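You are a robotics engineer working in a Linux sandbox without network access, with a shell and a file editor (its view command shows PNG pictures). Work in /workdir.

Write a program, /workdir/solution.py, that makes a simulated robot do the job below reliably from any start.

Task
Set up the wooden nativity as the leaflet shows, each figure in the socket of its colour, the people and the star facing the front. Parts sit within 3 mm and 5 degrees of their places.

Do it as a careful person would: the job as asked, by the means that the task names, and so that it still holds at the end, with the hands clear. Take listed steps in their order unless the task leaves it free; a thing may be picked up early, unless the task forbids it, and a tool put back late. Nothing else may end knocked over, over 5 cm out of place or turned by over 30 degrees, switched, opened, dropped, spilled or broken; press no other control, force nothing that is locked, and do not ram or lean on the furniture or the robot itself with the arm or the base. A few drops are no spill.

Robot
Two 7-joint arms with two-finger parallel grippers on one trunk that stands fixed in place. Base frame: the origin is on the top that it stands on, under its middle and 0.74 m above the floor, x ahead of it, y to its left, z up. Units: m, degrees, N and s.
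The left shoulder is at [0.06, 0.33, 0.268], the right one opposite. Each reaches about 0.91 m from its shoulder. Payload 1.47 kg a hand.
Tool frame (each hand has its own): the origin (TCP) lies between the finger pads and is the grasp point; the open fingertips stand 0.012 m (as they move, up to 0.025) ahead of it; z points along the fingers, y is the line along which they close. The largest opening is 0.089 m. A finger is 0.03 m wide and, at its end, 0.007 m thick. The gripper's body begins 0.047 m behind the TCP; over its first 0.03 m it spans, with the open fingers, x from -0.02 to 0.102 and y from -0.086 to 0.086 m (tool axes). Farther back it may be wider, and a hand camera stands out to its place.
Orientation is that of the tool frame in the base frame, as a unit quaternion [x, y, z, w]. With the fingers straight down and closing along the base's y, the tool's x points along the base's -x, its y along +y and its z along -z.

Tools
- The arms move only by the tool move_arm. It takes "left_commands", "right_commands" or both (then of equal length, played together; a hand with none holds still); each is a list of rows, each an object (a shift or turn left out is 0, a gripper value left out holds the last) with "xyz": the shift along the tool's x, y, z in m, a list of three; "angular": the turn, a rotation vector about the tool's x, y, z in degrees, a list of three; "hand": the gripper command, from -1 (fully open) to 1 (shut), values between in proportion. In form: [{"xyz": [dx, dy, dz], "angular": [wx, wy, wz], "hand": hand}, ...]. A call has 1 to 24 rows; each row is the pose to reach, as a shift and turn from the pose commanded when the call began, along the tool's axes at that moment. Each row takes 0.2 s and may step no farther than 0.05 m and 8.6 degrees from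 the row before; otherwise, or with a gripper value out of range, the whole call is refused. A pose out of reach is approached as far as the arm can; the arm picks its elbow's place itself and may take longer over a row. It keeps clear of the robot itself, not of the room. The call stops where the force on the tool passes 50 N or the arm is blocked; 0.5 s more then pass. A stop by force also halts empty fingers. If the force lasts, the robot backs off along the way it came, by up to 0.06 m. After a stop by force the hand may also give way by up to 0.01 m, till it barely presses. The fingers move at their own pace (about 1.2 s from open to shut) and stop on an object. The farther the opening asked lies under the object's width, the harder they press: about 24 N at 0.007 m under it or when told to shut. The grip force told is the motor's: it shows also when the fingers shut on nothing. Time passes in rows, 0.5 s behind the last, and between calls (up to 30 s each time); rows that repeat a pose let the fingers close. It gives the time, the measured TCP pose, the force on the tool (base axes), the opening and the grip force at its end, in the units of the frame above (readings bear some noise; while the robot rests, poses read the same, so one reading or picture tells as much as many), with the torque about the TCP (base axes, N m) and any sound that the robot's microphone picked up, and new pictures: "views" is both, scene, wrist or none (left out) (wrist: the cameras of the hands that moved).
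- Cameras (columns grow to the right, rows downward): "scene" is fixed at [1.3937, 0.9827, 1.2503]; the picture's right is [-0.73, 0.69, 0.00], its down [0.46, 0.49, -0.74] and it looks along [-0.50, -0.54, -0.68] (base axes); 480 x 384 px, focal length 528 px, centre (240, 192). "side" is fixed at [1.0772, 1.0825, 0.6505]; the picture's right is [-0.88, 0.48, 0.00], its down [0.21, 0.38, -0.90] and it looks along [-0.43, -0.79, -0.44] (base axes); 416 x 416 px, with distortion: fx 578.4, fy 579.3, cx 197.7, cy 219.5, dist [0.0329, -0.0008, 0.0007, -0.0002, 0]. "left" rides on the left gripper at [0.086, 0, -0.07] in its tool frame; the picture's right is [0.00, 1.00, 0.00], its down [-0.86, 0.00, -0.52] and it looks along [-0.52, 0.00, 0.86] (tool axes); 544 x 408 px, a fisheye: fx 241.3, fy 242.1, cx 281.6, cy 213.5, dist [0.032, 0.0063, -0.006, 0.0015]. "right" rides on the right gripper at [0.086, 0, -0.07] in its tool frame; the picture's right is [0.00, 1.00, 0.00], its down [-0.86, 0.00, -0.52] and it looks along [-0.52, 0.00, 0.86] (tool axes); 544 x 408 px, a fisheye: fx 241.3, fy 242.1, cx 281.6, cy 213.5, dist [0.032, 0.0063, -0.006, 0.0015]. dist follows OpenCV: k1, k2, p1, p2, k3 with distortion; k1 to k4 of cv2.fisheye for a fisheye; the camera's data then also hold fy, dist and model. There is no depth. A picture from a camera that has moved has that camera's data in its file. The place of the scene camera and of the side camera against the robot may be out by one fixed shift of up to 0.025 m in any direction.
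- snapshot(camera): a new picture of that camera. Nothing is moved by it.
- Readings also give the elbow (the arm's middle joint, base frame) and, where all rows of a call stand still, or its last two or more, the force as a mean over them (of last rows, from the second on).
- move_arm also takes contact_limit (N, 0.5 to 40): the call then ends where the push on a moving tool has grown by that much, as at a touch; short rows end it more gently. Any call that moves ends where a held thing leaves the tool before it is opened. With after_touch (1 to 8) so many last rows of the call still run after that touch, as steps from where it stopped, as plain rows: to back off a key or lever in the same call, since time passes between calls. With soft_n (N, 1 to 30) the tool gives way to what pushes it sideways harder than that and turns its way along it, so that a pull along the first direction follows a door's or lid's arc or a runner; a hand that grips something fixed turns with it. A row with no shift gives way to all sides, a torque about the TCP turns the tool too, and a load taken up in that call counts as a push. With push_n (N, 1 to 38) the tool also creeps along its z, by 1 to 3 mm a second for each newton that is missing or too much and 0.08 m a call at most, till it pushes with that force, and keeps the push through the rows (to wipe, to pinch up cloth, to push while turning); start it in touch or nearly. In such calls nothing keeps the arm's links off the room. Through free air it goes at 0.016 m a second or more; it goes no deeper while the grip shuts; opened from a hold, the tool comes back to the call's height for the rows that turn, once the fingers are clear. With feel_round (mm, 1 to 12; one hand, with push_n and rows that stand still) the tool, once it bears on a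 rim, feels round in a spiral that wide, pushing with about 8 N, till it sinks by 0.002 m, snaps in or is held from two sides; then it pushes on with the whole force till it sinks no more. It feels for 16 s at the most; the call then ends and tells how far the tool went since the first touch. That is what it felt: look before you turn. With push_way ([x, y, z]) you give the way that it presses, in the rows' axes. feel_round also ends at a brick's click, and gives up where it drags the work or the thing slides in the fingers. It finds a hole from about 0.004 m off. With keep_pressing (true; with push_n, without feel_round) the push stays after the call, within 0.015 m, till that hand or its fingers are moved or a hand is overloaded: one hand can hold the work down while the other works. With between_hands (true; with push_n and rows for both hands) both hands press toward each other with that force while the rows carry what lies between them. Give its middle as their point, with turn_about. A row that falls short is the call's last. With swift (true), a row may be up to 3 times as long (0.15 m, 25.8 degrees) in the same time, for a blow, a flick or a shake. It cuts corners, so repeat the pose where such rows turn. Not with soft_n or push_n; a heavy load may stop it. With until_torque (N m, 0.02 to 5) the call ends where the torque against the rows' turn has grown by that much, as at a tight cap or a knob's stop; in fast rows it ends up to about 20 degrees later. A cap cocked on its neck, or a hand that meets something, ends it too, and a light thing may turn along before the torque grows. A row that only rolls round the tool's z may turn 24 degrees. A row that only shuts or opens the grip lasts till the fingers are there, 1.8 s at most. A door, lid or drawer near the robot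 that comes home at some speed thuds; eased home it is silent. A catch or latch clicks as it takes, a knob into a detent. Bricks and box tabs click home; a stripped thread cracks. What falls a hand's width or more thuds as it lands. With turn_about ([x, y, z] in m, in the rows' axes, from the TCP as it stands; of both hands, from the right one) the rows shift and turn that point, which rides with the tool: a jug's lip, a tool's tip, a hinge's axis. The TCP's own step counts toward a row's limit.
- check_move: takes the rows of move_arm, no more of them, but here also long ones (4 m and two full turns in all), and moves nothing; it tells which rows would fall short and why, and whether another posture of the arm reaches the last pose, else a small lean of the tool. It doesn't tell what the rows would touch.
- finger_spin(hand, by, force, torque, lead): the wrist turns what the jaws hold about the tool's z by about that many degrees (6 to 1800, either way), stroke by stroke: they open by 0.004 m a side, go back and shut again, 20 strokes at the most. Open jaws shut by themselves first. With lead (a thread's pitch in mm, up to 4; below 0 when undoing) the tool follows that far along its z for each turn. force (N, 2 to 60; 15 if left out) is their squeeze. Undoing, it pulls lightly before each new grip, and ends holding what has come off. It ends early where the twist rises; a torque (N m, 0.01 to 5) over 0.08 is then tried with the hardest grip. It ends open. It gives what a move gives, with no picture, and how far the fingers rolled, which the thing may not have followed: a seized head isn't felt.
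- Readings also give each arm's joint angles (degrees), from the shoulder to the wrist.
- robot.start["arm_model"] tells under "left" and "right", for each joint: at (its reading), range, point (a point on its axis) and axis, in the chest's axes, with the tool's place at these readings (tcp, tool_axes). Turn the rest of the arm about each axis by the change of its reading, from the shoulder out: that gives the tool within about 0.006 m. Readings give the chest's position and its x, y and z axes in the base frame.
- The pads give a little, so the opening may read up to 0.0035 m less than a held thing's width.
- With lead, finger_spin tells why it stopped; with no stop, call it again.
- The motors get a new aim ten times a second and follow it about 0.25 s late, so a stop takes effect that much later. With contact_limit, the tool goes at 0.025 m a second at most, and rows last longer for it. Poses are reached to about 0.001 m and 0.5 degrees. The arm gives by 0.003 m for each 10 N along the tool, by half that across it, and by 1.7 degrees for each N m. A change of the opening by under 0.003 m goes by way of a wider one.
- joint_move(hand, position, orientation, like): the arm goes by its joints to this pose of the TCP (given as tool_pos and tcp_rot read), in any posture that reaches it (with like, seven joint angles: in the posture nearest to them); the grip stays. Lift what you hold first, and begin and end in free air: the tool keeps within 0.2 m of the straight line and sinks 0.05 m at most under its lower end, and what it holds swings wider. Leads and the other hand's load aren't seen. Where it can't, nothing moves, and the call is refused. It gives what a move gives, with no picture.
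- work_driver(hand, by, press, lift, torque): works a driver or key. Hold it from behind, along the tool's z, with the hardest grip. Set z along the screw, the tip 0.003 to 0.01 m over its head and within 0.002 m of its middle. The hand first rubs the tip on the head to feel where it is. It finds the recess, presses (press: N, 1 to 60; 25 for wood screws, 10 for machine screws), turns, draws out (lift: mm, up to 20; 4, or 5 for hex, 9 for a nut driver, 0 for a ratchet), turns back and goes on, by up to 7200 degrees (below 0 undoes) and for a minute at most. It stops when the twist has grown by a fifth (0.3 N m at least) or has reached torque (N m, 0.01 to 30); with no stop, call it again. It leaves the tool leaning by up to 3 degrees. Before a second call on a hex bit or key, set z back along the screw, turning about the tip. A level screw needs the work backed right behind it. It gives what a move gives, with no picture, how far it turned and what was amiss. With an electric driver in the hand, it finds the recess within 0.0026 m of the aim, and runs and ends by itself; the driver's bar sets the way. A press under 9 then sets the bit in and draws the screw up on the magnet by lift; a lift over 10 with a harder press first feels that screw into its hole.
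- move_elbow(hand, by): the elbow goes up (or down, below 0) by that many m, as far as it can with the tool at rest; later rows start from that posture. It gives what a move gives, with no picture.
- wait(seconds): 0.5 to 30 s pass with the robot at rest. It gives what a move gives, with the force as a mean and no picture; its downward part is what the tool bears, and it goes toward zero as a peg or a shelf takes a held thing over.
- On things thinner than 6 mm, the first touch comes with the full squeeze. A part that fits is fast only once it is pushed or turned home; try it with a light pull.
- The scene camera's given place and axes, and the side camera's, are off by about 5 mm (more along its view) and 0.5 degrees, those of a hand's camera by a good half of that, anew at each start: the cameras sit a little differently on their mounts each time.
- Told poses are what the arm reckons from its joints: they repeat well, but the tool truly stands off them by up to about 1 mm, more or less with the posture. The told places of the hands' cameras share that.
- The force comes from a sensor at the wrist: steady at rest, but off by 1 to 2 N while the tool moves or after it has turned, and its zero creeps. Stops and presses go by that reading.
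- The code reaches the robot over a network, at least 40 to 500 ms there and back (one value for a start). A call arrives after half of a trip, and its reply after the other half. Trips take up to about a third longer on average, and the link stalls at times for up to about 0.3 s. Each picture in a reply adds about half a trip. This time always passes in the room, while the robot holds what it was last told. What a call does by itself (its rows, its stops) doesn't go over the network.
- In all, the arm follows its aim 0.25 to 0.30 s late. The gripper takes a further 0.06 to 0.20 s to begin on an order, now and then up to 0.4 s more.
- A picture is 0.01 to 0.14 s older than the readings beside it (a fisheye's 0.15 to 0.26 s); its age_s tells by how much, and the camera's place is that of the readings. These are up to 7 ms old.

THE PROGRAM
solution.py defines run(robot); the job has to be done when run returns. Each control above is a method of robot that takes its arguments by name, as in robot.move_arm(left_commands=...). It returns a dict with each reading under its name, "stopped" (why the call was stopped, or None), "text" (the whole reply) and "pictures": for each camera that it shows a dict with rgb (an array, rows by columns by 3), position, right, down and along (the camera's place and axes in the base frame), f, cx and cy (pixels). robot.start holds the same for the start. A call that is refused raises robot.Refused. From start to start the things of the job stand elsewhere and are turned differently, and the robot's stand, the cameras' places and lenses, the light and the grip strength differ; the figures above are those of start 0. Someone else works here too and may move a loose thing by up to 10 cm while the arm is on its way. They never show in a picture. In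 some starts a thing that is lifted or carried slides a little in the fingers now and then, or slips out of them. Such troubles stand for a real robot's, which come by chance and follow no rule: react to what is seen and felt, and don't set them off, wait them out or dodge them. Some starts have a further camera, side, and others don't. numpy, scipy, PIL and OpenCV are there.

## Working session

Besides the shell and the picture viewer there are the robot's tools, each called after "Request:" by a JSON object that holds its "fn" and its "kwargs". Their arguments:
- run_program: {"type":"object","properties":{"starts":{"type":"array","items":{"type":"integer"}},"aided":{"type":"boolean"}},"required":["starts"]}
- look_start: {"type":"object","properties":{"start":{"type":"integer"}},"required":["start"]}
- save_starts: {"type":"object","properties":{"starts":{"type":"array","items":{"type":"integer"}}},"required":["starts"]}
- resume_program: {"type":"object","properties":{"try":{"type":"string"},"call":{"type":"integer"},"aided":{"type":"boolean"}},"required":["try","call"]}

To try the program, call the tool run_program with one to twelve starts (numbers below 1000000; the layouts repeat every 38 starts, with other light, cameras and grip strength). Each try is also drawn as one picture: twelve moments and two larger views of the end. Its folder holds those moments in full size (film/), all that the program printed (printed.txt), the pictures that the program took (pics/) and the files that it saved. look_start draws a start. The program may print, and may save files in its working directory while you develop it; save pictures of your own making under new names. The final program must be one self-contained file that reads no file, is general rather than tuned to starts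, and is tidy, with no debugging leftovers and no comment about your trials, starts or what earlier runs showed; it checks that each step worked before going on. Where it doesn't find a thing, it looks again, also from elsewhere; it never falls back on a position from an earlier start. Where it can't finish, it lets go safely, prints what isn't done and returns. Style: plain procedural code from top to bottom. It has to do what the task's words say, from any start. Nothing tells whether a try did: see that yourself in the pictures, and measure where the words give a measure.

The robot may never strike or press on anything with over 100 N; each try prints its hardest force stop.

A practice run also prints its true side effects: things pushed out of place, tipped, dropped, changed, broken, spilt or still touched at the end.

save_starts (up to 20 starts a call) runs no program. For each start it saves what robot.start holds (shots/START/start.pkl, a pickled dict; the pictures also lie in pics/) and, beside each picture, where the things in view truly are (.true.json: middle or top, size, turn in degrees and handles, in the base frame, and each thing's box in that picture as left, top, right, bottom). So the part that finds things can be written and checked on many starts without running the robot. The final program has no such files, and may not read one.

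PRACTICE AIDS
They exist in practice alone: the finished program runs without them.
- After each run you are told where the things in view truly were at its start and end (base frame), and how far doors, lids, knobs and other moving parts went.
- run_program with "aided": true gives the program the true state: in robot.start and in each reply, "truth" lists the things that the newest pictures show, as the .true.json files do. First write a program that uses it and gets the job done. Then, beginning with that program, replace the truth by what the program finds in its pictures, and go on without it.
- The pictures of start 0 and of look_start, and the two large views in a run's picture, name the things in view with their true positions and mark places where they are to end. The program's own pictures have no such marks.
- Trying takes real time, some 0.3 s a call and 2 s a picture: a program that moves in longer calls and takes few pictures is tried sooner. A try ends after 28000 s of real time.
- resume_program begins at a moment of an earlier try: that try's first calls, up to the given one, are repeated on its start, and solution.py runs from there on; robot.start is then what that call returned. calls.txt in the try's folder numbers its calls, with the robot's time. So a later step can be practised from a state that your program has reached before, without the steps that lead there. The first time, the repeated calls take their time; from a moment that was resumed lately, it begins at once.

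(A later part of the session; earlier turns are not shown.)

```bash
cd /workdir && cat src/30_vision.py src/40_find.py; cat dev/lib.py dev/ed.py; ls runs | tail -20
```

```text
# ---------------------------------------------------------------- pictures

def project(view, points):
    """Where points appear in a hand camera's fisheye picture."""
    local = (points - view.pose[:3, 3]) @ view.pose[:3, :3]
    off_axis = np.sqrt(local[..., 0] ** 2 + local[..., 1] ** 2) + 1e-9
    angle = np.minimum(np.arctan2(off_axis, local[..., 2]), 1.6)
    square, (k1, k2, k3, k4) = angle * angle, view.dist
    bent = angle * (1 + square * (k1 + square * (k2 + square * (k3 + square * k4))))
    return local[..., :2] * (bent / off_axis)[..., None] * view.focal + view.centre


def sample(image, pixels):
    grid = np.asarray(pixels, np.float32).reshape(len(pixels), -1, 2)
    values = cv2.remap(image, grid, None, cv2.INTER_LINEAR)
    return values.reshape(pixels.shape[:-1] + image.shape[2:])


def nearest_pixels(image, pixels):
    """Rows and columns of the nearest pixels; outside the picture, those of its border."""
    return (np.clip(pixels[..., 1] + 0.5, 0, image.shape[0] - 1).astype(int),
            np.clip(pixels[..., 0] + 0.5, 0, image.shape[1] - 1).astype(int))


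def look_up(image, pixels):
    return image[nearest_pixels(image, pixels)]


TINTS = (16, 64, 40)


def tint_numbers(rgb):
    """Each colour's cell in a table of brightness, redness and yellowness."""
    red, green, blue = np.moveaxis(np.sqrt(np.clip(rgb, 0, 1) + 0.02), -1, 0)
    cells = ((red + green + blue) / 3 * 16, (red - green + 0.24) / 0.012, (green - blue + 0.24) / 0.02)
    return np.ravel_multi_index([cell.astype(int) for cell in cells], TINTS, mode="clip")


def tint_shares(tints):
    counts = np.bincount(tints, minlength=np.prod(TINTS)).reshape(TINTS)
    return gaussian_filter(counts.astype(np.float32) / len(tints), 0.6).ravel()


@functools.cache
def paint_shares():
    """For each paint, how often it shows each tint under changing light."""
    random, count = np.random.default_rng(0), 60000
    blends = random.dirichlet([0.6, 0.8, 0.5, 0.08], count)
    gains = np.exp(random.normal(0, 0.08, (count, 1)) + random.normal(0, 0.012, (count, 3)))
    grain = random.normal(0, 1.5, (count, 3))
    return np.array([tint_shares(tint_numbers((blends @ (looks + [SHEEN]) * gains + grain) / 255))
                     for looks in PAINT.values()])


def make_view(picture, mount, opening, gains=(1, 1, 1)):
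    """A picture with its camera, which truly sits at mount from its told pose; gains undo its colour cast."""
    told = shift(*np.array(picture["position"]) * 1000)
    axes = np.c_[picture["right"], picture["down"], picture["along"]]
    told[:3, :3] = Rotation.from_matrix(axes).as_matrix()
    rgb = np.asarray(picture["rgb"], np.float32) * np.float32(gains) / 255
    view = Record(picture=picture, told=told, pose=told @ mount, rgb=rgb, light=cv2.GaussianBlur(rgb ** 2.2, (0, 0), 0.6),
                  focal=np.array([picture["f"], picture["fy"]]), dist=np.array(picture["dist"]),
                  centre=np.array([picture["cx"], picture["cy"]]) - 0.5)
    rows, columns = np.indices(rgb.shape[:2])
    clear = np.hypot(columns - view.centre[0], rows - view.centre[1]) < 1.11 * view.focal[0]
    clear = np.pad(clear[4:-4, 4:-4], 4).astype(np.uint8)
    steps = np.array(list(itertools.product(np.linspace(-1, 1, 5), repeat=3)))
    for middle, half in zip(*hand_boxes(opening)):
        if abs(middle[0]) < 10:
            outline = project(view, moved(view.pose @ inverse(CAMERA), middle + half * steps))
            outline = cv2.convexHull(outline.astype(np.int32))
            cv2.fillConvexPoly(clear, outline, 0)
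    view.clear = cv2.erode(clear, np.ones((5, 5), np.uint8)) > 0
    view.tints = tint_numbers(rgb)
    down, right = np.gradient(np.log(view.light + 0.01), axis=(0, 1))
    ways = (down - 1j * right) ** 2  # Squared, so that a line has one value whichever way it runs.
    view.lines = gaussian_filter(view.clear * ways.sum(2) / (abs(ways).sum(2) + 0.03), 0.8)
    return view


def hidden(eye, points, triangles, slack=0.6):
    """Which points have one of the triangles between themselves and the eye."""
    rays, spokes = (points - eye).astype(np.float32), (triangles - eye).astype(np.float32)
    walls = np.cross(spokes[:, [1, 2, 0]], spokes[:, [2, 0, 1]])
    volumes = (walls[:, 0] * spokes[:, 0]).sum(1)
    walls = walls[volumes < -1e-3] / volumes[volumes < -1e-3, None, None]
    u, v, w = (rays @ walls[:, i].T for i in range(3))
    beyond = 1 + slack / np.linalg.norm(rays, axis=1, keepdims=True)
    return ((u > 0) & (v > 0) & (w > 0) & (u + v + w > beyond)).any(1)


def in_sight(view, shape, pose, points, others):
    """Which of a shape's points the camera sees; others are (shape, pose) that may be in the way."""
    eye, world = view.pose[:3, 3], moved(pose, points)
    seen = look_up(view.clear, project(view, world))
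    for other, place in [(shape, pose)] + list(others):
        middle = moved(place, other.middle) - eye
        near = seen & (np.linalg.norm(np.cross(unit(world - eye), middle), axis=1) < other.radius)
        if near.any():
            back = inverse(place)
            seen[near] = ~hidden(moved(back, eye), moved(back, world[near]), other.solid)
    return seen


def expected_edges(view, shape, pose, others):
    """Points on the outlines, creases and painted borders that a view should show."""
    edges, eye = shape.edges, moved(inverse(pose), view.pose[:3, 3])
    facing = (unit(eye - shape.corners[:, 0]) * shape.normals).sum(1)[edges.faces]
    outline = (facing[:, 0] * facing[:, 1] < 0) & ~edges.flat
    painted = edges.paints[:, 0] != edges.paints[:, 1]
    chosen = np.flatnonzero(outline | ((facing.min(1) > 0.2) & (painted | edges.sharp)))
    rays = edges.points[chosen] - eye
    spans = np.linalg.norm(np.cross(edges.ways[chosen], rays), axis=1) / (rays ** 2).sum(1)
    run = np.cumsum(spans * edges.lengths[chosen] * view.focal[0])
    chosen = chosen[np.unique(run // max(2.0, run.max(initial=0) / 700), return_index=True)[1]]
    chosen = chosen[in_sight(view, shape, pose, edges.points[chosen], others)]
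    points, ways = edges.points[chosen], edges.ways[chosen]
    near_side = facing[chosen].argmax(1)
    outward = unit(np.cross(ways, points - eye))
    inner = shape.corners[edges.faces[chosen, near_side]].mean(1) - points
    outward *= -np.sign((outward * inner).sum(1))[:, None]
    past = eye + (points + 0.7 * outward - eye) * 3
    free = outline[chosen] & ~hidden(eye, past, shape.solid)
    return Record(points=points, ways=ways, outward=outward, free=free,
                  inside=edges.paints[chosen, near_side], flat=edges.flat[chosen],
                  outside=np.where(painted[chosen] & ~outline[chosen],
                                   edges.paints[chosen, 1 - near_side], -1),
                  weights=np.where(free | painted[chosen], 1.0, 0.35))


def find_edges(view, pose, edges, reach):
    """Note, across each expected edge, where the picture has edges and how well they suit it."""
    edges.pixels = project(view, moved(pose, edges.points))
    along = unit(project(view, moved(pose, edges.points + 0.1 * edges.ways)) - edges.pixels)
    outward = project(view, moved(pose, edges.points + 0.1 * edges.outward)) - edges.pixels
    edges.across = unit(outward - along * (outward * along).sum(1, keepdims=True))
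    steps = np.arange(-reach - 1, reach + 1.1, 0.5)
    line = edges.pixels[:, None] + edges.across[:, None] * steps[:, None]
    light = sum(sample(view.light, line + along[:, None] * aside) for aside in (-1, 0, 1)) / 3
    rise = light[:, 2:] - light[:, :-2]
    slope = np.linalg.norm(rise / np.sqrt(light.mean(1, keepdims=True) + 0.01), axis=2)
    before, here, after = slope[:, :-2], slope[:, 1:-1], slope[:, 2:]
    peak = (here > before) & (here >= after)
    edges.offsets = steps[2:-2] + peak * 0.25 * (after - before) / np.maximum(
        2 * here - before - after, 1e-9)
    change = (rise / (light[:, 2:] + light[:, :-2] + 0.012))[:, 1:-1]
    contrast = (change ** 2).sum(2)
    edges.merits = peak * contrast / (contrast + 0.1 ** 2) * look_up(view.clear, line[:, 2:-2])

    inside, outside = LIT[edges.inside], LIT[edges.outside]
    agreement = (unit(change) * unit((outside - inside) / (outside + inside))[:, None]).sum(2)
    known = (edges.outside >= 0) & (edges.inside != PAINTS.index("hole"))
    edges.merits[known] *= np.clip(0.3 + agreement[known], 0.02, 1)


def match_edges(view, pose, edges, blur):
    """For each edge: how many pixels off the likeliest picture edge lies, and how sure that is."""
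    now = ((project(view, moved(pose, edges.points)) - edges.pixels) * edges.across).sum(1)
    misses = edges.offsets - now[:, None]
    votes = edges.merits ** 2 * np.exp(-0.5 * (misses / blur) ** 2)
    total = votes.sum(1) + 1e-9
    return (votes * misses).sum(1) / total, total / (total + 0.1)


def nudged(pose, frame, change):
    """A pose after a small shift and turn (six numbers) along and about the axes of a frame."""
    return frame @ shift(*change[:3]) @ turn(*change[3:]) @ inverse(frame) @ pose


def edge_slopes(view, pose, edges, frame):
    """How far each edge moves across itself, in pixels, for each of the six numbers of a nudge."""
    world = moved(pose, edges.points)
    pixels = project(view, world[:, None] + np.r_[np.zeros((1, 3)), np.eye(3) * 0.01])
    pull = ((pixels[:, 1:] - pixels[:, :1]) * edges.across[:, None]).sum(2) * 100
    lever = np.radians(np.cross(world - frame[:3, 3], pull))
    return np.c_[pull @ frame[:3, :3], lever @ frame[:3, :3]]


def fit(shape, pose, views, play, others=(), frame=None, reaches=(6, 3)):
    """Fit a shape's edges to the views.

    play is how far the pose may be off, along and about the axes of the frame (by default the
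    base's axes at the shape's origin).  The result has the pose, the share of the edges that the
    pictures bear out, their number, and the doubt that is left in the six numbers.
    """
    frame = shift(*pose[:3, 3]) if frame is None else frame
    stiffness = np.diag(1 / np.maximum(play, 1e-4) ** 2)
    start, change, sights, normal = pose, np.zeros(6), [], stiffness
    for reach in reaches:
        sights = [(view, expected_edges(view, shape, pose, others)) for view in views]
        sights = [(view, edges) for view, edges in sights if len(edges.points) > 5]
        for view, edges in sights:
            find_edges(view, pose, edges, reach)
            edges.slopes = edge_slopes(view, pose, edges, frame)
        for blur in np.repeat(np.geomspace(reach / 2, max(reach / 6, 0.55), 3), 2):
            normal, pull = stiffness.copy(), -stiffness @ change
            for view, edges in sights:
                misses, trust = match_edges(view, pose, edges, blur)
                weighted = edges.slopes.T * trust * edges.weights / max(blur, 1) ** 2
                normal += weighted @ edges.slopes
                pull += weighted @ misses
            change += np.linalg.solve(normal, pull)
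            pose = nudged(start, frame, change)
    borne_out = count = 0.0
    for view, edges in sights:
        edges.misses, edges.trust = match_edges(view, pose, edges, 0.5)
        borne_out += edges.trust @ edges.weights
        count += edges.weights.sum()
    return Record(pose=pose, support=borne_out / (count + 5), count=count, sights=sights,
                  change=change, doubt=np.linalg.inv(normal))


def calibrate(arm, plinth, views, others):
    """Find how a hand's camera sits on its mount, and its colour cast, from its views of the plinth."""
    def as_pose(numbers):
        return shift(*numbers[:3]) @ turn(*numbers[3:])

    def misses(numbers):
        place = plinth.pose @ shift(*numbers[6:8]) @ turn(z=numbers[8])
        rows = [numbers[:6] / (5, 5, 5, 1, 1, 1)]
        for view, found, weight in sightings:
            pose = view.told @ as_pose(numbers[:6]) @ inverse(view.pose) @ found.pose
            rows.append(weight @ np.r_[pose[:3, 3] - place[:3, 3], turn_between(place, pose)])
        return np.concatenate(rows)

    wobble = np.diag([0.3, 0.3, 0.3, 0.08, 0.08, 0.08]) ** 2
    starts = [search_plinth([view], heading(plinth.pose[:3, 0]) + np.arange(-3, 4)) for view in views]
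    for reaches in ((10, 5, 3), (5, 3)):
        fits = [fit(plinth.shape, plinth.pose if start is None else start, [view], (3, 3, 3, 0.4, 0.4, 0.6),
                    others, reaches=reaches) for view, start in zip(views, starts)]
        sightings = [(view, found, np.linalg.cholesky(np.linalg.inv(found.doubt + wobble)).T)
                     for view, found in zip(views, fits) if found.support > 0.45 and found.count > 250]
        numbers = least_squares(misses, np.zeros(9), loss="soft_l1", f_scale=2).x
        arm.mount = as_pose(numbers[:6])
        arm.rest = misses(numbers)[6:].reshape(-1, 6), [round(f.support, 2) for f in fits], numbers  #D
        plinth.pose = plinth.pose @ shift(*numbers[6:8]) @ turn(z=numbers[8])
        for view in views:
            view.pose = view.told @ arm.mount
        starts = [plinth.pose] * len(views)
    top = moved(plinth.pose, plinth.shape.skin.points[plinth.shape.skin.normals[:, 2] > 0.5] * (0.9, 0.9, 1))
    colours = np.concatenate([look_up(view.rgb, project(view, top))[look_up(view.clear, project(view, top))]
                              for view in views])
    lit = np.array_split(colours[np.argsort(colours[:, 1])], 20)[17:19]
    arm.gains = LIT_PLINTH / np.concatenate(lit).mean(0)
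    return len(sightings)


# ---------------------------------------------------------------- finding things

def in_the_way(job, thing):
    """The known things, as (shape, pose), that can hide this one."""
    return [(other.shape, other.pose) for other in job.things.values()
            if other is not thing and other.pose is not None]


def depth_picture(view, others):
    """For each pixel: the distance to the known thing that it shows, and that thing's number."""
    depths = np.where(view.clear, 2000, 0).astype(np.float32)
    owners = np.full(depths.shape, -1, np.int8)
    for number, (shape, pose) in enumerate(others):
        points = moved(pose, shape.skin.points)
        pixels = project(view, points)
        seen = look_up(view.clear, pixels)
        is_slab = shape.high[2] < 30 and shape.radius > 150
        if seen.any() and not is_slab:
            distances = np.linalg.norm(points[seen] - view.pose[:3, 3], axis=1)
            spots = np.full(depths.shape, 2000, np.float32)
            np.minimum.at(spots, nearest_pixels(spots, pixels[seen]), distances)
            spread = np.sqrt(shape.skin.area / len(points)) * view.focal[0] / np.median(distances)
            spots = cv2.erode(spots, np.ones((2 * round(0.7 * spread) + 1,) * 2))
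            owners[spots < depths] = number
            depths = np.minimum(depths, spots)
    return depths, owners


def colour_clues(shape, view, others):
    """A view with the odds for each of a shape's paints, as against the ground and the known things."""
    shares, used = paint_shares(), np.unique(shape.skin.paints)
    grounds = [number for number in map(PAINTS.index, GROUNDS) if number not in used]
< truncated lines 280-386 >
...es[:len(best)]


def turn_to_marks(thing, pose, views, others):
    """Turn a thing about its axis to where its painted marks show; also tell how plainly they do."""
    shape, edges = thing.shape, thing.shape.edges
    points, faces = edges.points[edges.flat], edges.faces[edges.flat, 0]
    outward = np.cross(edges.ways[edges.flat], shape.normals[faces])
    outward *= np.sign(((points - shape.corners[faces].mean(1)) * outward).sum(1))[:, None]
    expected = unit(np.log(LIT[edges.paints[edges.flat, 0]] / LIT[edges.paints[edges.flat, 1]]))
    yaws = np.arange(0, 360, 2 if thing.kind in PEOPLE else 180)
    poses = np.array([pose @ turn(z=yaw) for yaw in yaws])
    turns, scores = poses[:, :3, :3].swapaxes(1, 2), np.zeros(len(poses))
    inner, outer = ((points + aside * outward) @ turns + pose[:3, 3] for aside in (-1.1, 1.6))
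    for view in views:
        rays, pixels = view.pose[:3, 3] - inner, project(view, inner)
        distances = np.linalg.norm(rays, axis=2)
        weights = np.maximum((rays * (shape.normals[faces] @ turns)).sum(2) / distances - 0.2, 0)
        weights *= (distances < look_up(depth_picture(view, others)[0], pixels)) * (view.focal[0] / distances) ** 2
        contrast = np.log((sample(view.light, pixels) + 0.005) / (sample(view.light, project(view, outer)) + 0.005))
        scores += (weights * (np.tanh(2 * (contrast * expected).sum(2)) - 0.2)) @ edges.lengths[edges.flat]
    best = scores.argmax()
    return poses[best], scores[best] - scores[abs((yaws - yaws[best] + 180) % 360 - 180) > 35].max()


def is_fallen(pose):
    return tilt(pose) > 6


def refit(job, thing, pose, views, reaches=(5, 3), seated=False):
    """Fit a thing that stands or lies somewhere; plain tells how surely the views show its front."""
    others, plain, frame = in_the_way(job, thing), np.inf, None
    nearest = min(gap(view.pose, pose)[0] for view in views)
    views = [view for view in views if gap(view.pose, pose)[0] < max(1.6 * nearest, 380) + thing.shape.radius]
    play = (0.5, 0.5, 1.5, 1, 1, 8) if seated else (3, 3, 0, 0, 0, 8)
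    if tilt(pose) > 1.5 and not seated:
        play, frame = (3, 3, 3 if len(views) > 1 else 0.2, 4, 4, 8), shift(*moved(pose, thing.shape.middle))
    found = fit(thing.shape, pose, views, play, others, frame, reaches)
    if thing.kind in MARKED:
        turned, plain = turn_to_marks(thing, found.pose, views, others)
        found = fit(thing.shape, turned, views, play, others, frame, (3,))
    found.plain = plain
    return found


def search(job, thing, views, area=TABLE, fallen=False):
    """Look in some views for a thing that stands, or that may also have fallen: the best fit, or None."""
    shape, room = thing.shape, surroundings(job, thing)
    clues = [colour_clues(shape, view, in_the_way(job, thing)) for view in views]

    def judged(pose):
        found = refit(job, thing, pose, views)
        (score,), (covered,) = colour_score(shape, found.pose[None], clues, 1500)
        cloud = moved(found.pose, shape.cloud)
        found.colour = score / (covered + 30)
        apart = (room.tree.query(cloud)[0] < 4).mean() < (0.9 if thing.kind in ("baby", "gable") else 0.25)
        enough = 0.33 if found.colour > 1.6 and not is_fallen(found.pose) else max(0.4, 0.3 - found.colour)
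        found.sound = apart and cloud[:, 2].min() > -5 and found.count > 60 and found.support > enough
        found.merit = (score + 8 * (found.support - 0.25) * found.count) * found.support
        return found

    def best_of(fits):
        return max(fits, key=lambda found: (found.sound, found.merit))

    fits = [judged(pose) for pose in [*likely_poses(job, thing, clues, area, False), thing.pose] if pose is not None]
    pose = best_of(fits).pose
    ray = sum(unit(view.pose[:3, 3] - pose[:3, 3]) / gap(view.pose, pose)[0] ** 3 for view in views)
    fits += [judged(shift(*ray / ray[2] * (level - pose[2, 3])) @ pose)
             for level in (thing.level, float(ground(room, pose[:3, 3], rim=0)))]
    best = best_of(fits + [judged(pose @ about(shape.middle, 180 * UP))])
    if fallen:
        free = best_of(map(judged, likely_poses(job, thing, clues, area, True)))
        free = best_of([judged(free.pose @ about(shape.middle, flip)) for flip in 180 * np.eye(4, 3)])
        note(job, "  free", free.pose[:3, 3], tilt(free.pose), free.support, free.merit, "| standing", best.support, best.merit)  #D
        if thing.kind == "roof" and tilt(free.pose) > 90:
            free = judged(free.pose @ about(shape.middle, (0, 180, 0)))
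        if np.radians(tilt(free.pose)) * shape.radius < 2.5:
            free = judged(shift(*free.pose[:3, 3]) @ turn(z=heading(free.pose[:3, 0])))
        if not best.sound or (free.sound and free.merit > best.merit and free.support > best.support + 0.04):
            best = free
    job.last = best  #D
    note(job, "search", thing.name, best.pose[:3, 3], heading(best.pose[:3, 0]), tilt(best.pose), "sup", best.support, best.count, "col", best.colour, "plain", best.plain)  #D
    return best if best.sound else None


def pattern(light, clear, blurs):
    """How much lighter or darker than its surroundings each pixel is, between -1 and 1."""
    shade, clear = np.log(light.sum(2) + 0.01), clear.astype(np.float32)
    fine, coarse = (gaussian_filter(shade * clear, blur) / (gaussian_filter(clear, blur) + 1e-6) for blur in blurs)
    return np.tanh(6 * (fine - coarse)) * clear


def search_plinth(views, yaws=np.arange(0, 360, 1.5), least=0.3):
    """Find the plinth, roughly: where its sockets match the dark spots in a plan of the table; or None."""
    step, (x0, x1, y0, y1) = 3, TABLE
    spots = np.moveaxis(np.mgrid[x0:x1:step, y0:y1:step, 20:21], 0, -1)[:, :, 0]
    plans = [(sample(view.light, project(view, spots)), look_up(view.clear, project(view, spots))) for view in views]
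    plan = sum(pattern(*plan, (0.7, 4)) for plan in plans) / (sum(clear for _, clear in plans) + 0.5)

    def match(yaw):
        sockets = np.zeros((129, 129))
        for outline in sockets_of_plinth():
            corners = (outline @ turn(z=yaw)[:2, :2].T)[:, ::-1] / step + 64
            cv2.fillConvexPoly(sockets, corners.round().astype(np.int32), 1)
        sockets = gaussian_filter(sockets, 3) - sockets
        scores = cv2.filter2D(plan, -1, sockets / abs(sockets).sum(), borderType=cv2.BORDER_CONSTANT)
        return scores.max(), shift(*spots.reshape(-1, 3)[scores.argmax(), :2]) @ turn(z=yaw)

    score, pose = max(map(match, yaws), key=lambda guess: guess[0])
    search_plinth.info = score  #D
    return pose if score > least else None


def search_leaflet(shape, left_views, right_views):
    """Find the leaflet, which the arms have to clear: the slope on whose print both hands agree."""
    for view in left_views + right_views:
        view.pattern = pattern(view.light, view.clear, (2.5, 8))
    sheet = moved(turn(x=-LEAFLET_LEAN), np.mgrid[-440:441:10, :1, 20:270:10].T[:, 0])

    def agreement(x, yaw):
        pose = shift(x) @ turn(z=yaw)
        left, right = (np.mean([sample(view.pattern, project(view, moved(pose, sheet))) for view in views], 0)
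                       for views in (left_views, right_views))
        along = np.convolve((left * right).mean(0), np.ones(42) / 42, "same")
        return along.max(), pose @ shift(sheet[0, along.argmax(), 0])

    score, pose = max((agreement(x, yaw) for x in range(140, 460, 5) for yaw in range(44, 137, 2)),
                      key=lambda guess: guess[0])
    fits = [fit(shape, pose @ shift(aside), left_views + right_views, (6, 1, 0, 0, 0, 1), frame=pose)
            for aside in range(-42, 43, 7)]
    search_leaflet.info = score, pose, [f.support for f in fits]  #D
    return max(fits, key=lambda found: found.support).pose if score > 0.06 else None


import os;os.environ["OPENBLAS_NUM_THREADS"]="1"
import glob,json,pickle,time,sys
from PIL import Image
exec(compile(''.join(open(f).read() for f in sorted(glob.glob('/workdir/src/*.py'))),'/workdir/dev/all.py','exec'))
open('/workdir/dev/all.py','w').write(''.join(open(f).read() for f in sorted(glob.glob('/workdir/src/*.py'))))
np.set_printoptions(precision=2,suppress=True,linewidth=200)
def loadpic(f):
    c=json.load(open(f));c['rgb']=np.array(Image.open(f[:-4]+'png').convert('RGB'));return c
def V(run,h):
    d=pickle.load(open('/workdir/dev/cal.pkl','rb'))[run[4:],h]
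    return [make_view(loadpic(f),shift(*d[:3])@turn(*d[3:]),88.8) for f in sorted(glob.glob(f'/workdir/runs/{run}/pics/*_{h}.json'))[1:]]
def overlay(view,shape,pose,edges=None,size=380,others=(),dots=True):
    px=project(view,moved(pose,shape.cloud));px=np.clip(px,0,[544,408]);c=(px.min(0)+px.max(0))/2;r=(px.max(0)-px.min(0)).max()/2+7;s=size/2/r
    M=np.array([[-s,0,size/2+s*c[0]],[0,-s,size/2+s*c[1]]])
    im=cv2.warpAffine((view.rgb**.75*255).astype('u1'),M,(size,size),flags=cv2.INTER_CUBIC)
    if edges is None: edges=expected_edges(view,shape,pose,others);edges.trust=np.ones(len(edges.points))
    if dots:
      for p,t,w in zip(project(view,moved(pose,edges.points)),edges.trust,edges.weights):
        q=M@[*p,1];cv2.circle(im,(int(round(q[0])),int(round(q[1]))),1,((0,255,0) if w==1 else (0,255,255)) if t>.5 else (255,0,255),-1)
    return im
def sheet(ims,n=5,name='/workdir/pics/a.png'):
    h=max(i.shape[0] for i in ims);w=max(i.shape[1] for i in ims)
    ims=[np.pad(i,((0,h-i.shape[0]),(0,w-i.shape[1]),(0,0))) for i in ims];ims+=[ims[0]*0]*(-len(ims)%n)
    Image.fromarray(np.vstack([np.hstack(ims[i:i+n]) for i in range(0,len(ims),n)])).save(name)
def P(x,y,z,yaw): return shift(x,y,z)@turn(z=yaw)
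def desc(T): return f"({T[0,3]:.1f},{T[1,3]:.1f},{T[2,3]:.1f}) yaw {heading(T[:3,0]):.1f} tilt {tilt(T):.1f}"
survey0=survey
def survey(s,run='007'):
    d=glob.glob(f'/workdir/runs/{run}_start{s}')[0];log,truth=pickle.load(open(d+'/log.pkl','rb'))
    fs=[f for f in sorted(glob.glob(d+'/pics/*.png')) if '/000_' not in f]
    for (h,p,o,q),f in zip(log,fs): p['rgb']=np.array(Image.open(f).convert('RGB'))
    return log,truth
NAMES={'nativity plinth':'plinth','painted back wall':'wall','little fence':'fence','stable post':'post','straw roof':'roof','flowered gable':'gable','gilt star':'star'}
def true_poses(truth):
    out=[]
    for t in truth:
        k=NAMES.get(t['name'],t['name'].replace(' figure',''));T=P(t['centre'][0]*1000,t['centre'][1]*1000,t['foot_top_z'][0]*1000,t['yaw'])
        if k=='llama':T=T@shift(-1.5)
        if k=='angel':T=T@shift(0,-.7)
        if not any(k==a and gap(T,b)[0]<5 for a,b in out): out.append((k,T))
    return out
def runpics(run):
    fs=[f for f in sorted(glob.glob(f'/workdir/runs/{run}/pics/*.json')) if '/000_' not in f]
    return [(int(os.path.basename(f).split('_')[0]),'left' if 'left' in os.path.basename(f) else 'right',f) for f in fs]
def newjob(run=None,start=0):
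    st=pickle.load(open(f'/workdir/shots/{start%38}/start.pkl','rb'))
    job=Record(robot=None,arms={h:make_arm(st,h) for h in HANDS},things={},parts=[],vacated=[],plinth_in_doubt=False,shapes=SH(),random=np.random.default_rng(0));take_readings(job,st)
    for name,kind,place,depth,under in STEPS:
        p=add_thing(job,name,kind,28 if kind=='roof' else 8);p.place,p.depth,p.under,p.mishaps=place,depth,under,0;job.parts.append(p)
    for n in('plinth','leaflet','rack'):add_thing(job,n,n,0)
    if run:
        poses,m=pickle.load(open(f'/workdir/runs/{run}/survey.pkl','rb'))
        for n,T in poses.items(): job.things[n].pose=T
        for h in HANDS: job.arms[h].mount=m[h]
    return job
SH=functools.cache(all_shapes)
def layout(s):
    job=newjob('008_start0',s);tr=[]
    for f in glob.glob(f'/workdir/shots/{s}/pics/*.true.json'):
        d=json.load(open(f));tr+=d if isinstance(d,list) else d['things']
    tp=dict(true_poses([t for t in tr if 'centre' in t and 'foot_top_z' in t]))
    if 'roof' not in tp: return
    job.things['plinth'].pose=tp['plinth'];roof=job.things['roof'];roof.pose=tp['roof'];job.things['rack'].pose=shift(z=-28)@tp['roof']
    yaw=heading(tp['plinth'][:3,0]);half=95 if abs(yaw-90)<45 else 160
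    job.things['leaflet'].pose=P(min(tp['plinth'][0,3]-half-40,330),tp['plinth'][1,3],0,90)
    for k in('gable','star'): job.things[k].pose=tp.get(k)
    for p in job.parts[:11]: p.pose=places(job,p)[0]
    for p in job.parts[14:]: p.pose=tp.get(p.kind)
    return job,roof,yaw
def pic_at(run,t):
    ts=[float(l.split()[1]) for l in open(f'/workdir/runs/{run}/calls.txt') if l.split()[0].isdigit() and 'snapshot' in l]
    ps=sorted(runpics(run));ts=ts[-len(ps):]
    return ps[int(np.argmin(abs(np.array(ts)-t)))]
def view_at(run,t,opening=30):
    c,h,f=pic_at(run,t);m=pickle.load(open(f'/workdir/runs/{run}/survey.pkl','rb'))[1][h]
    return make_view(loadpic(f),m,opening)
def raw(view,box=None,z=1):
    im=(view.rgb**.75*255).astype('u1')[::-1,::-1]
    if box: im=im[box[1]:box[3],box[0]:box[2]]
    return cv2.resize(im,None,fx=z,fy=z,interpolation=cv2.INTER_CUBIC)
def job_at(run,tag,k=0,t=None,back=0):
    S=states_of(run);i=[i for i,s in enumerate(S) if s['tag'].startswith(tag) and (t is None or abs(s['time']-t)<.06)][k]
    st=pickle.load(open(f'/workdir/runs/{run}/first.pkl','rb'));job=newjob(None,0);job.arms={h:make_arm(st,h) for h in HANDS};take_readings(job,st)
    restore(job,S[i-back]);return job
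def views_at(run,job,t=None):
    t=job.time if t is None else t
    c,h,f=pic_at(run,t+.2);return make_view(loadpic(f),job.arms[h].mount,job.arms[h].opening,job.arms[h].gains)
def note(job,*w):
    if VERB: print(*[round(x,2) if isinstance(x,float) else x for x in w])
VERB=0
def truth_of(s):
    tr=[]
    for f in glob.glob(f'/workdir/shots/{s%38}/pics/*.true.json'):
        d=json.load(open(f));tr+=d if isinstance(d,list) else d['things']
    out={}
    for k,T in true_poses([t for t in tr if 'centre' in t and 'foot_top_z' in t]): out.setdefault(k,[]).append(T)
    return out
def svload(run):
    poses,vs,res=pickle.load(open(f'/workdir/dev/sv_{run}.pkl','rb'));job=newjob(None,0)
    for n,T in poses.items(): job.things[n].pose=T
    views=[]
    for i,(p,T,g) in enumerate(vs):
        v=make_view(p,np.eye(4),88.8,g[i<6]);v.pose=T;views.append(v)
    return job,views,res
import re,glob
def _f(pat):
    fs=[f for f in glob.glob('/workdir/src/*.py') if pat in open(f).read()]; assert len(fs)==1,(pat,fs); return fs[0]
def sub(a,b):
    f=_f(a);s=open(f).read(); assert s.count(a)==1,(f,a,s.count(a)); open(f,'w').write(s.replace(a,b))
def subdef(name,new):
    f=_f('\ndef '+name+'(');s=open(f).read(); m=re.search(r'^def '+name+r'\(.*?(?=^def |^@|^# ---|^[A-Z_]+ = |\Z)',s,re.S|re.M); assert m,name
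    open(f,'w').write(s[:m.start()]+(new.strip('\n')+'\n\n\n' if new else '')+s[m.end():])
015_start53
015_start54
016_start114
016_start115
016_start116
016_start117
016_start118
016_start119
016_start120
016_start121
016_start122
016_start123
017_start55
017_start59
017_start67
017_start68
017_start82
017_start90
018_start0
019_start59
```

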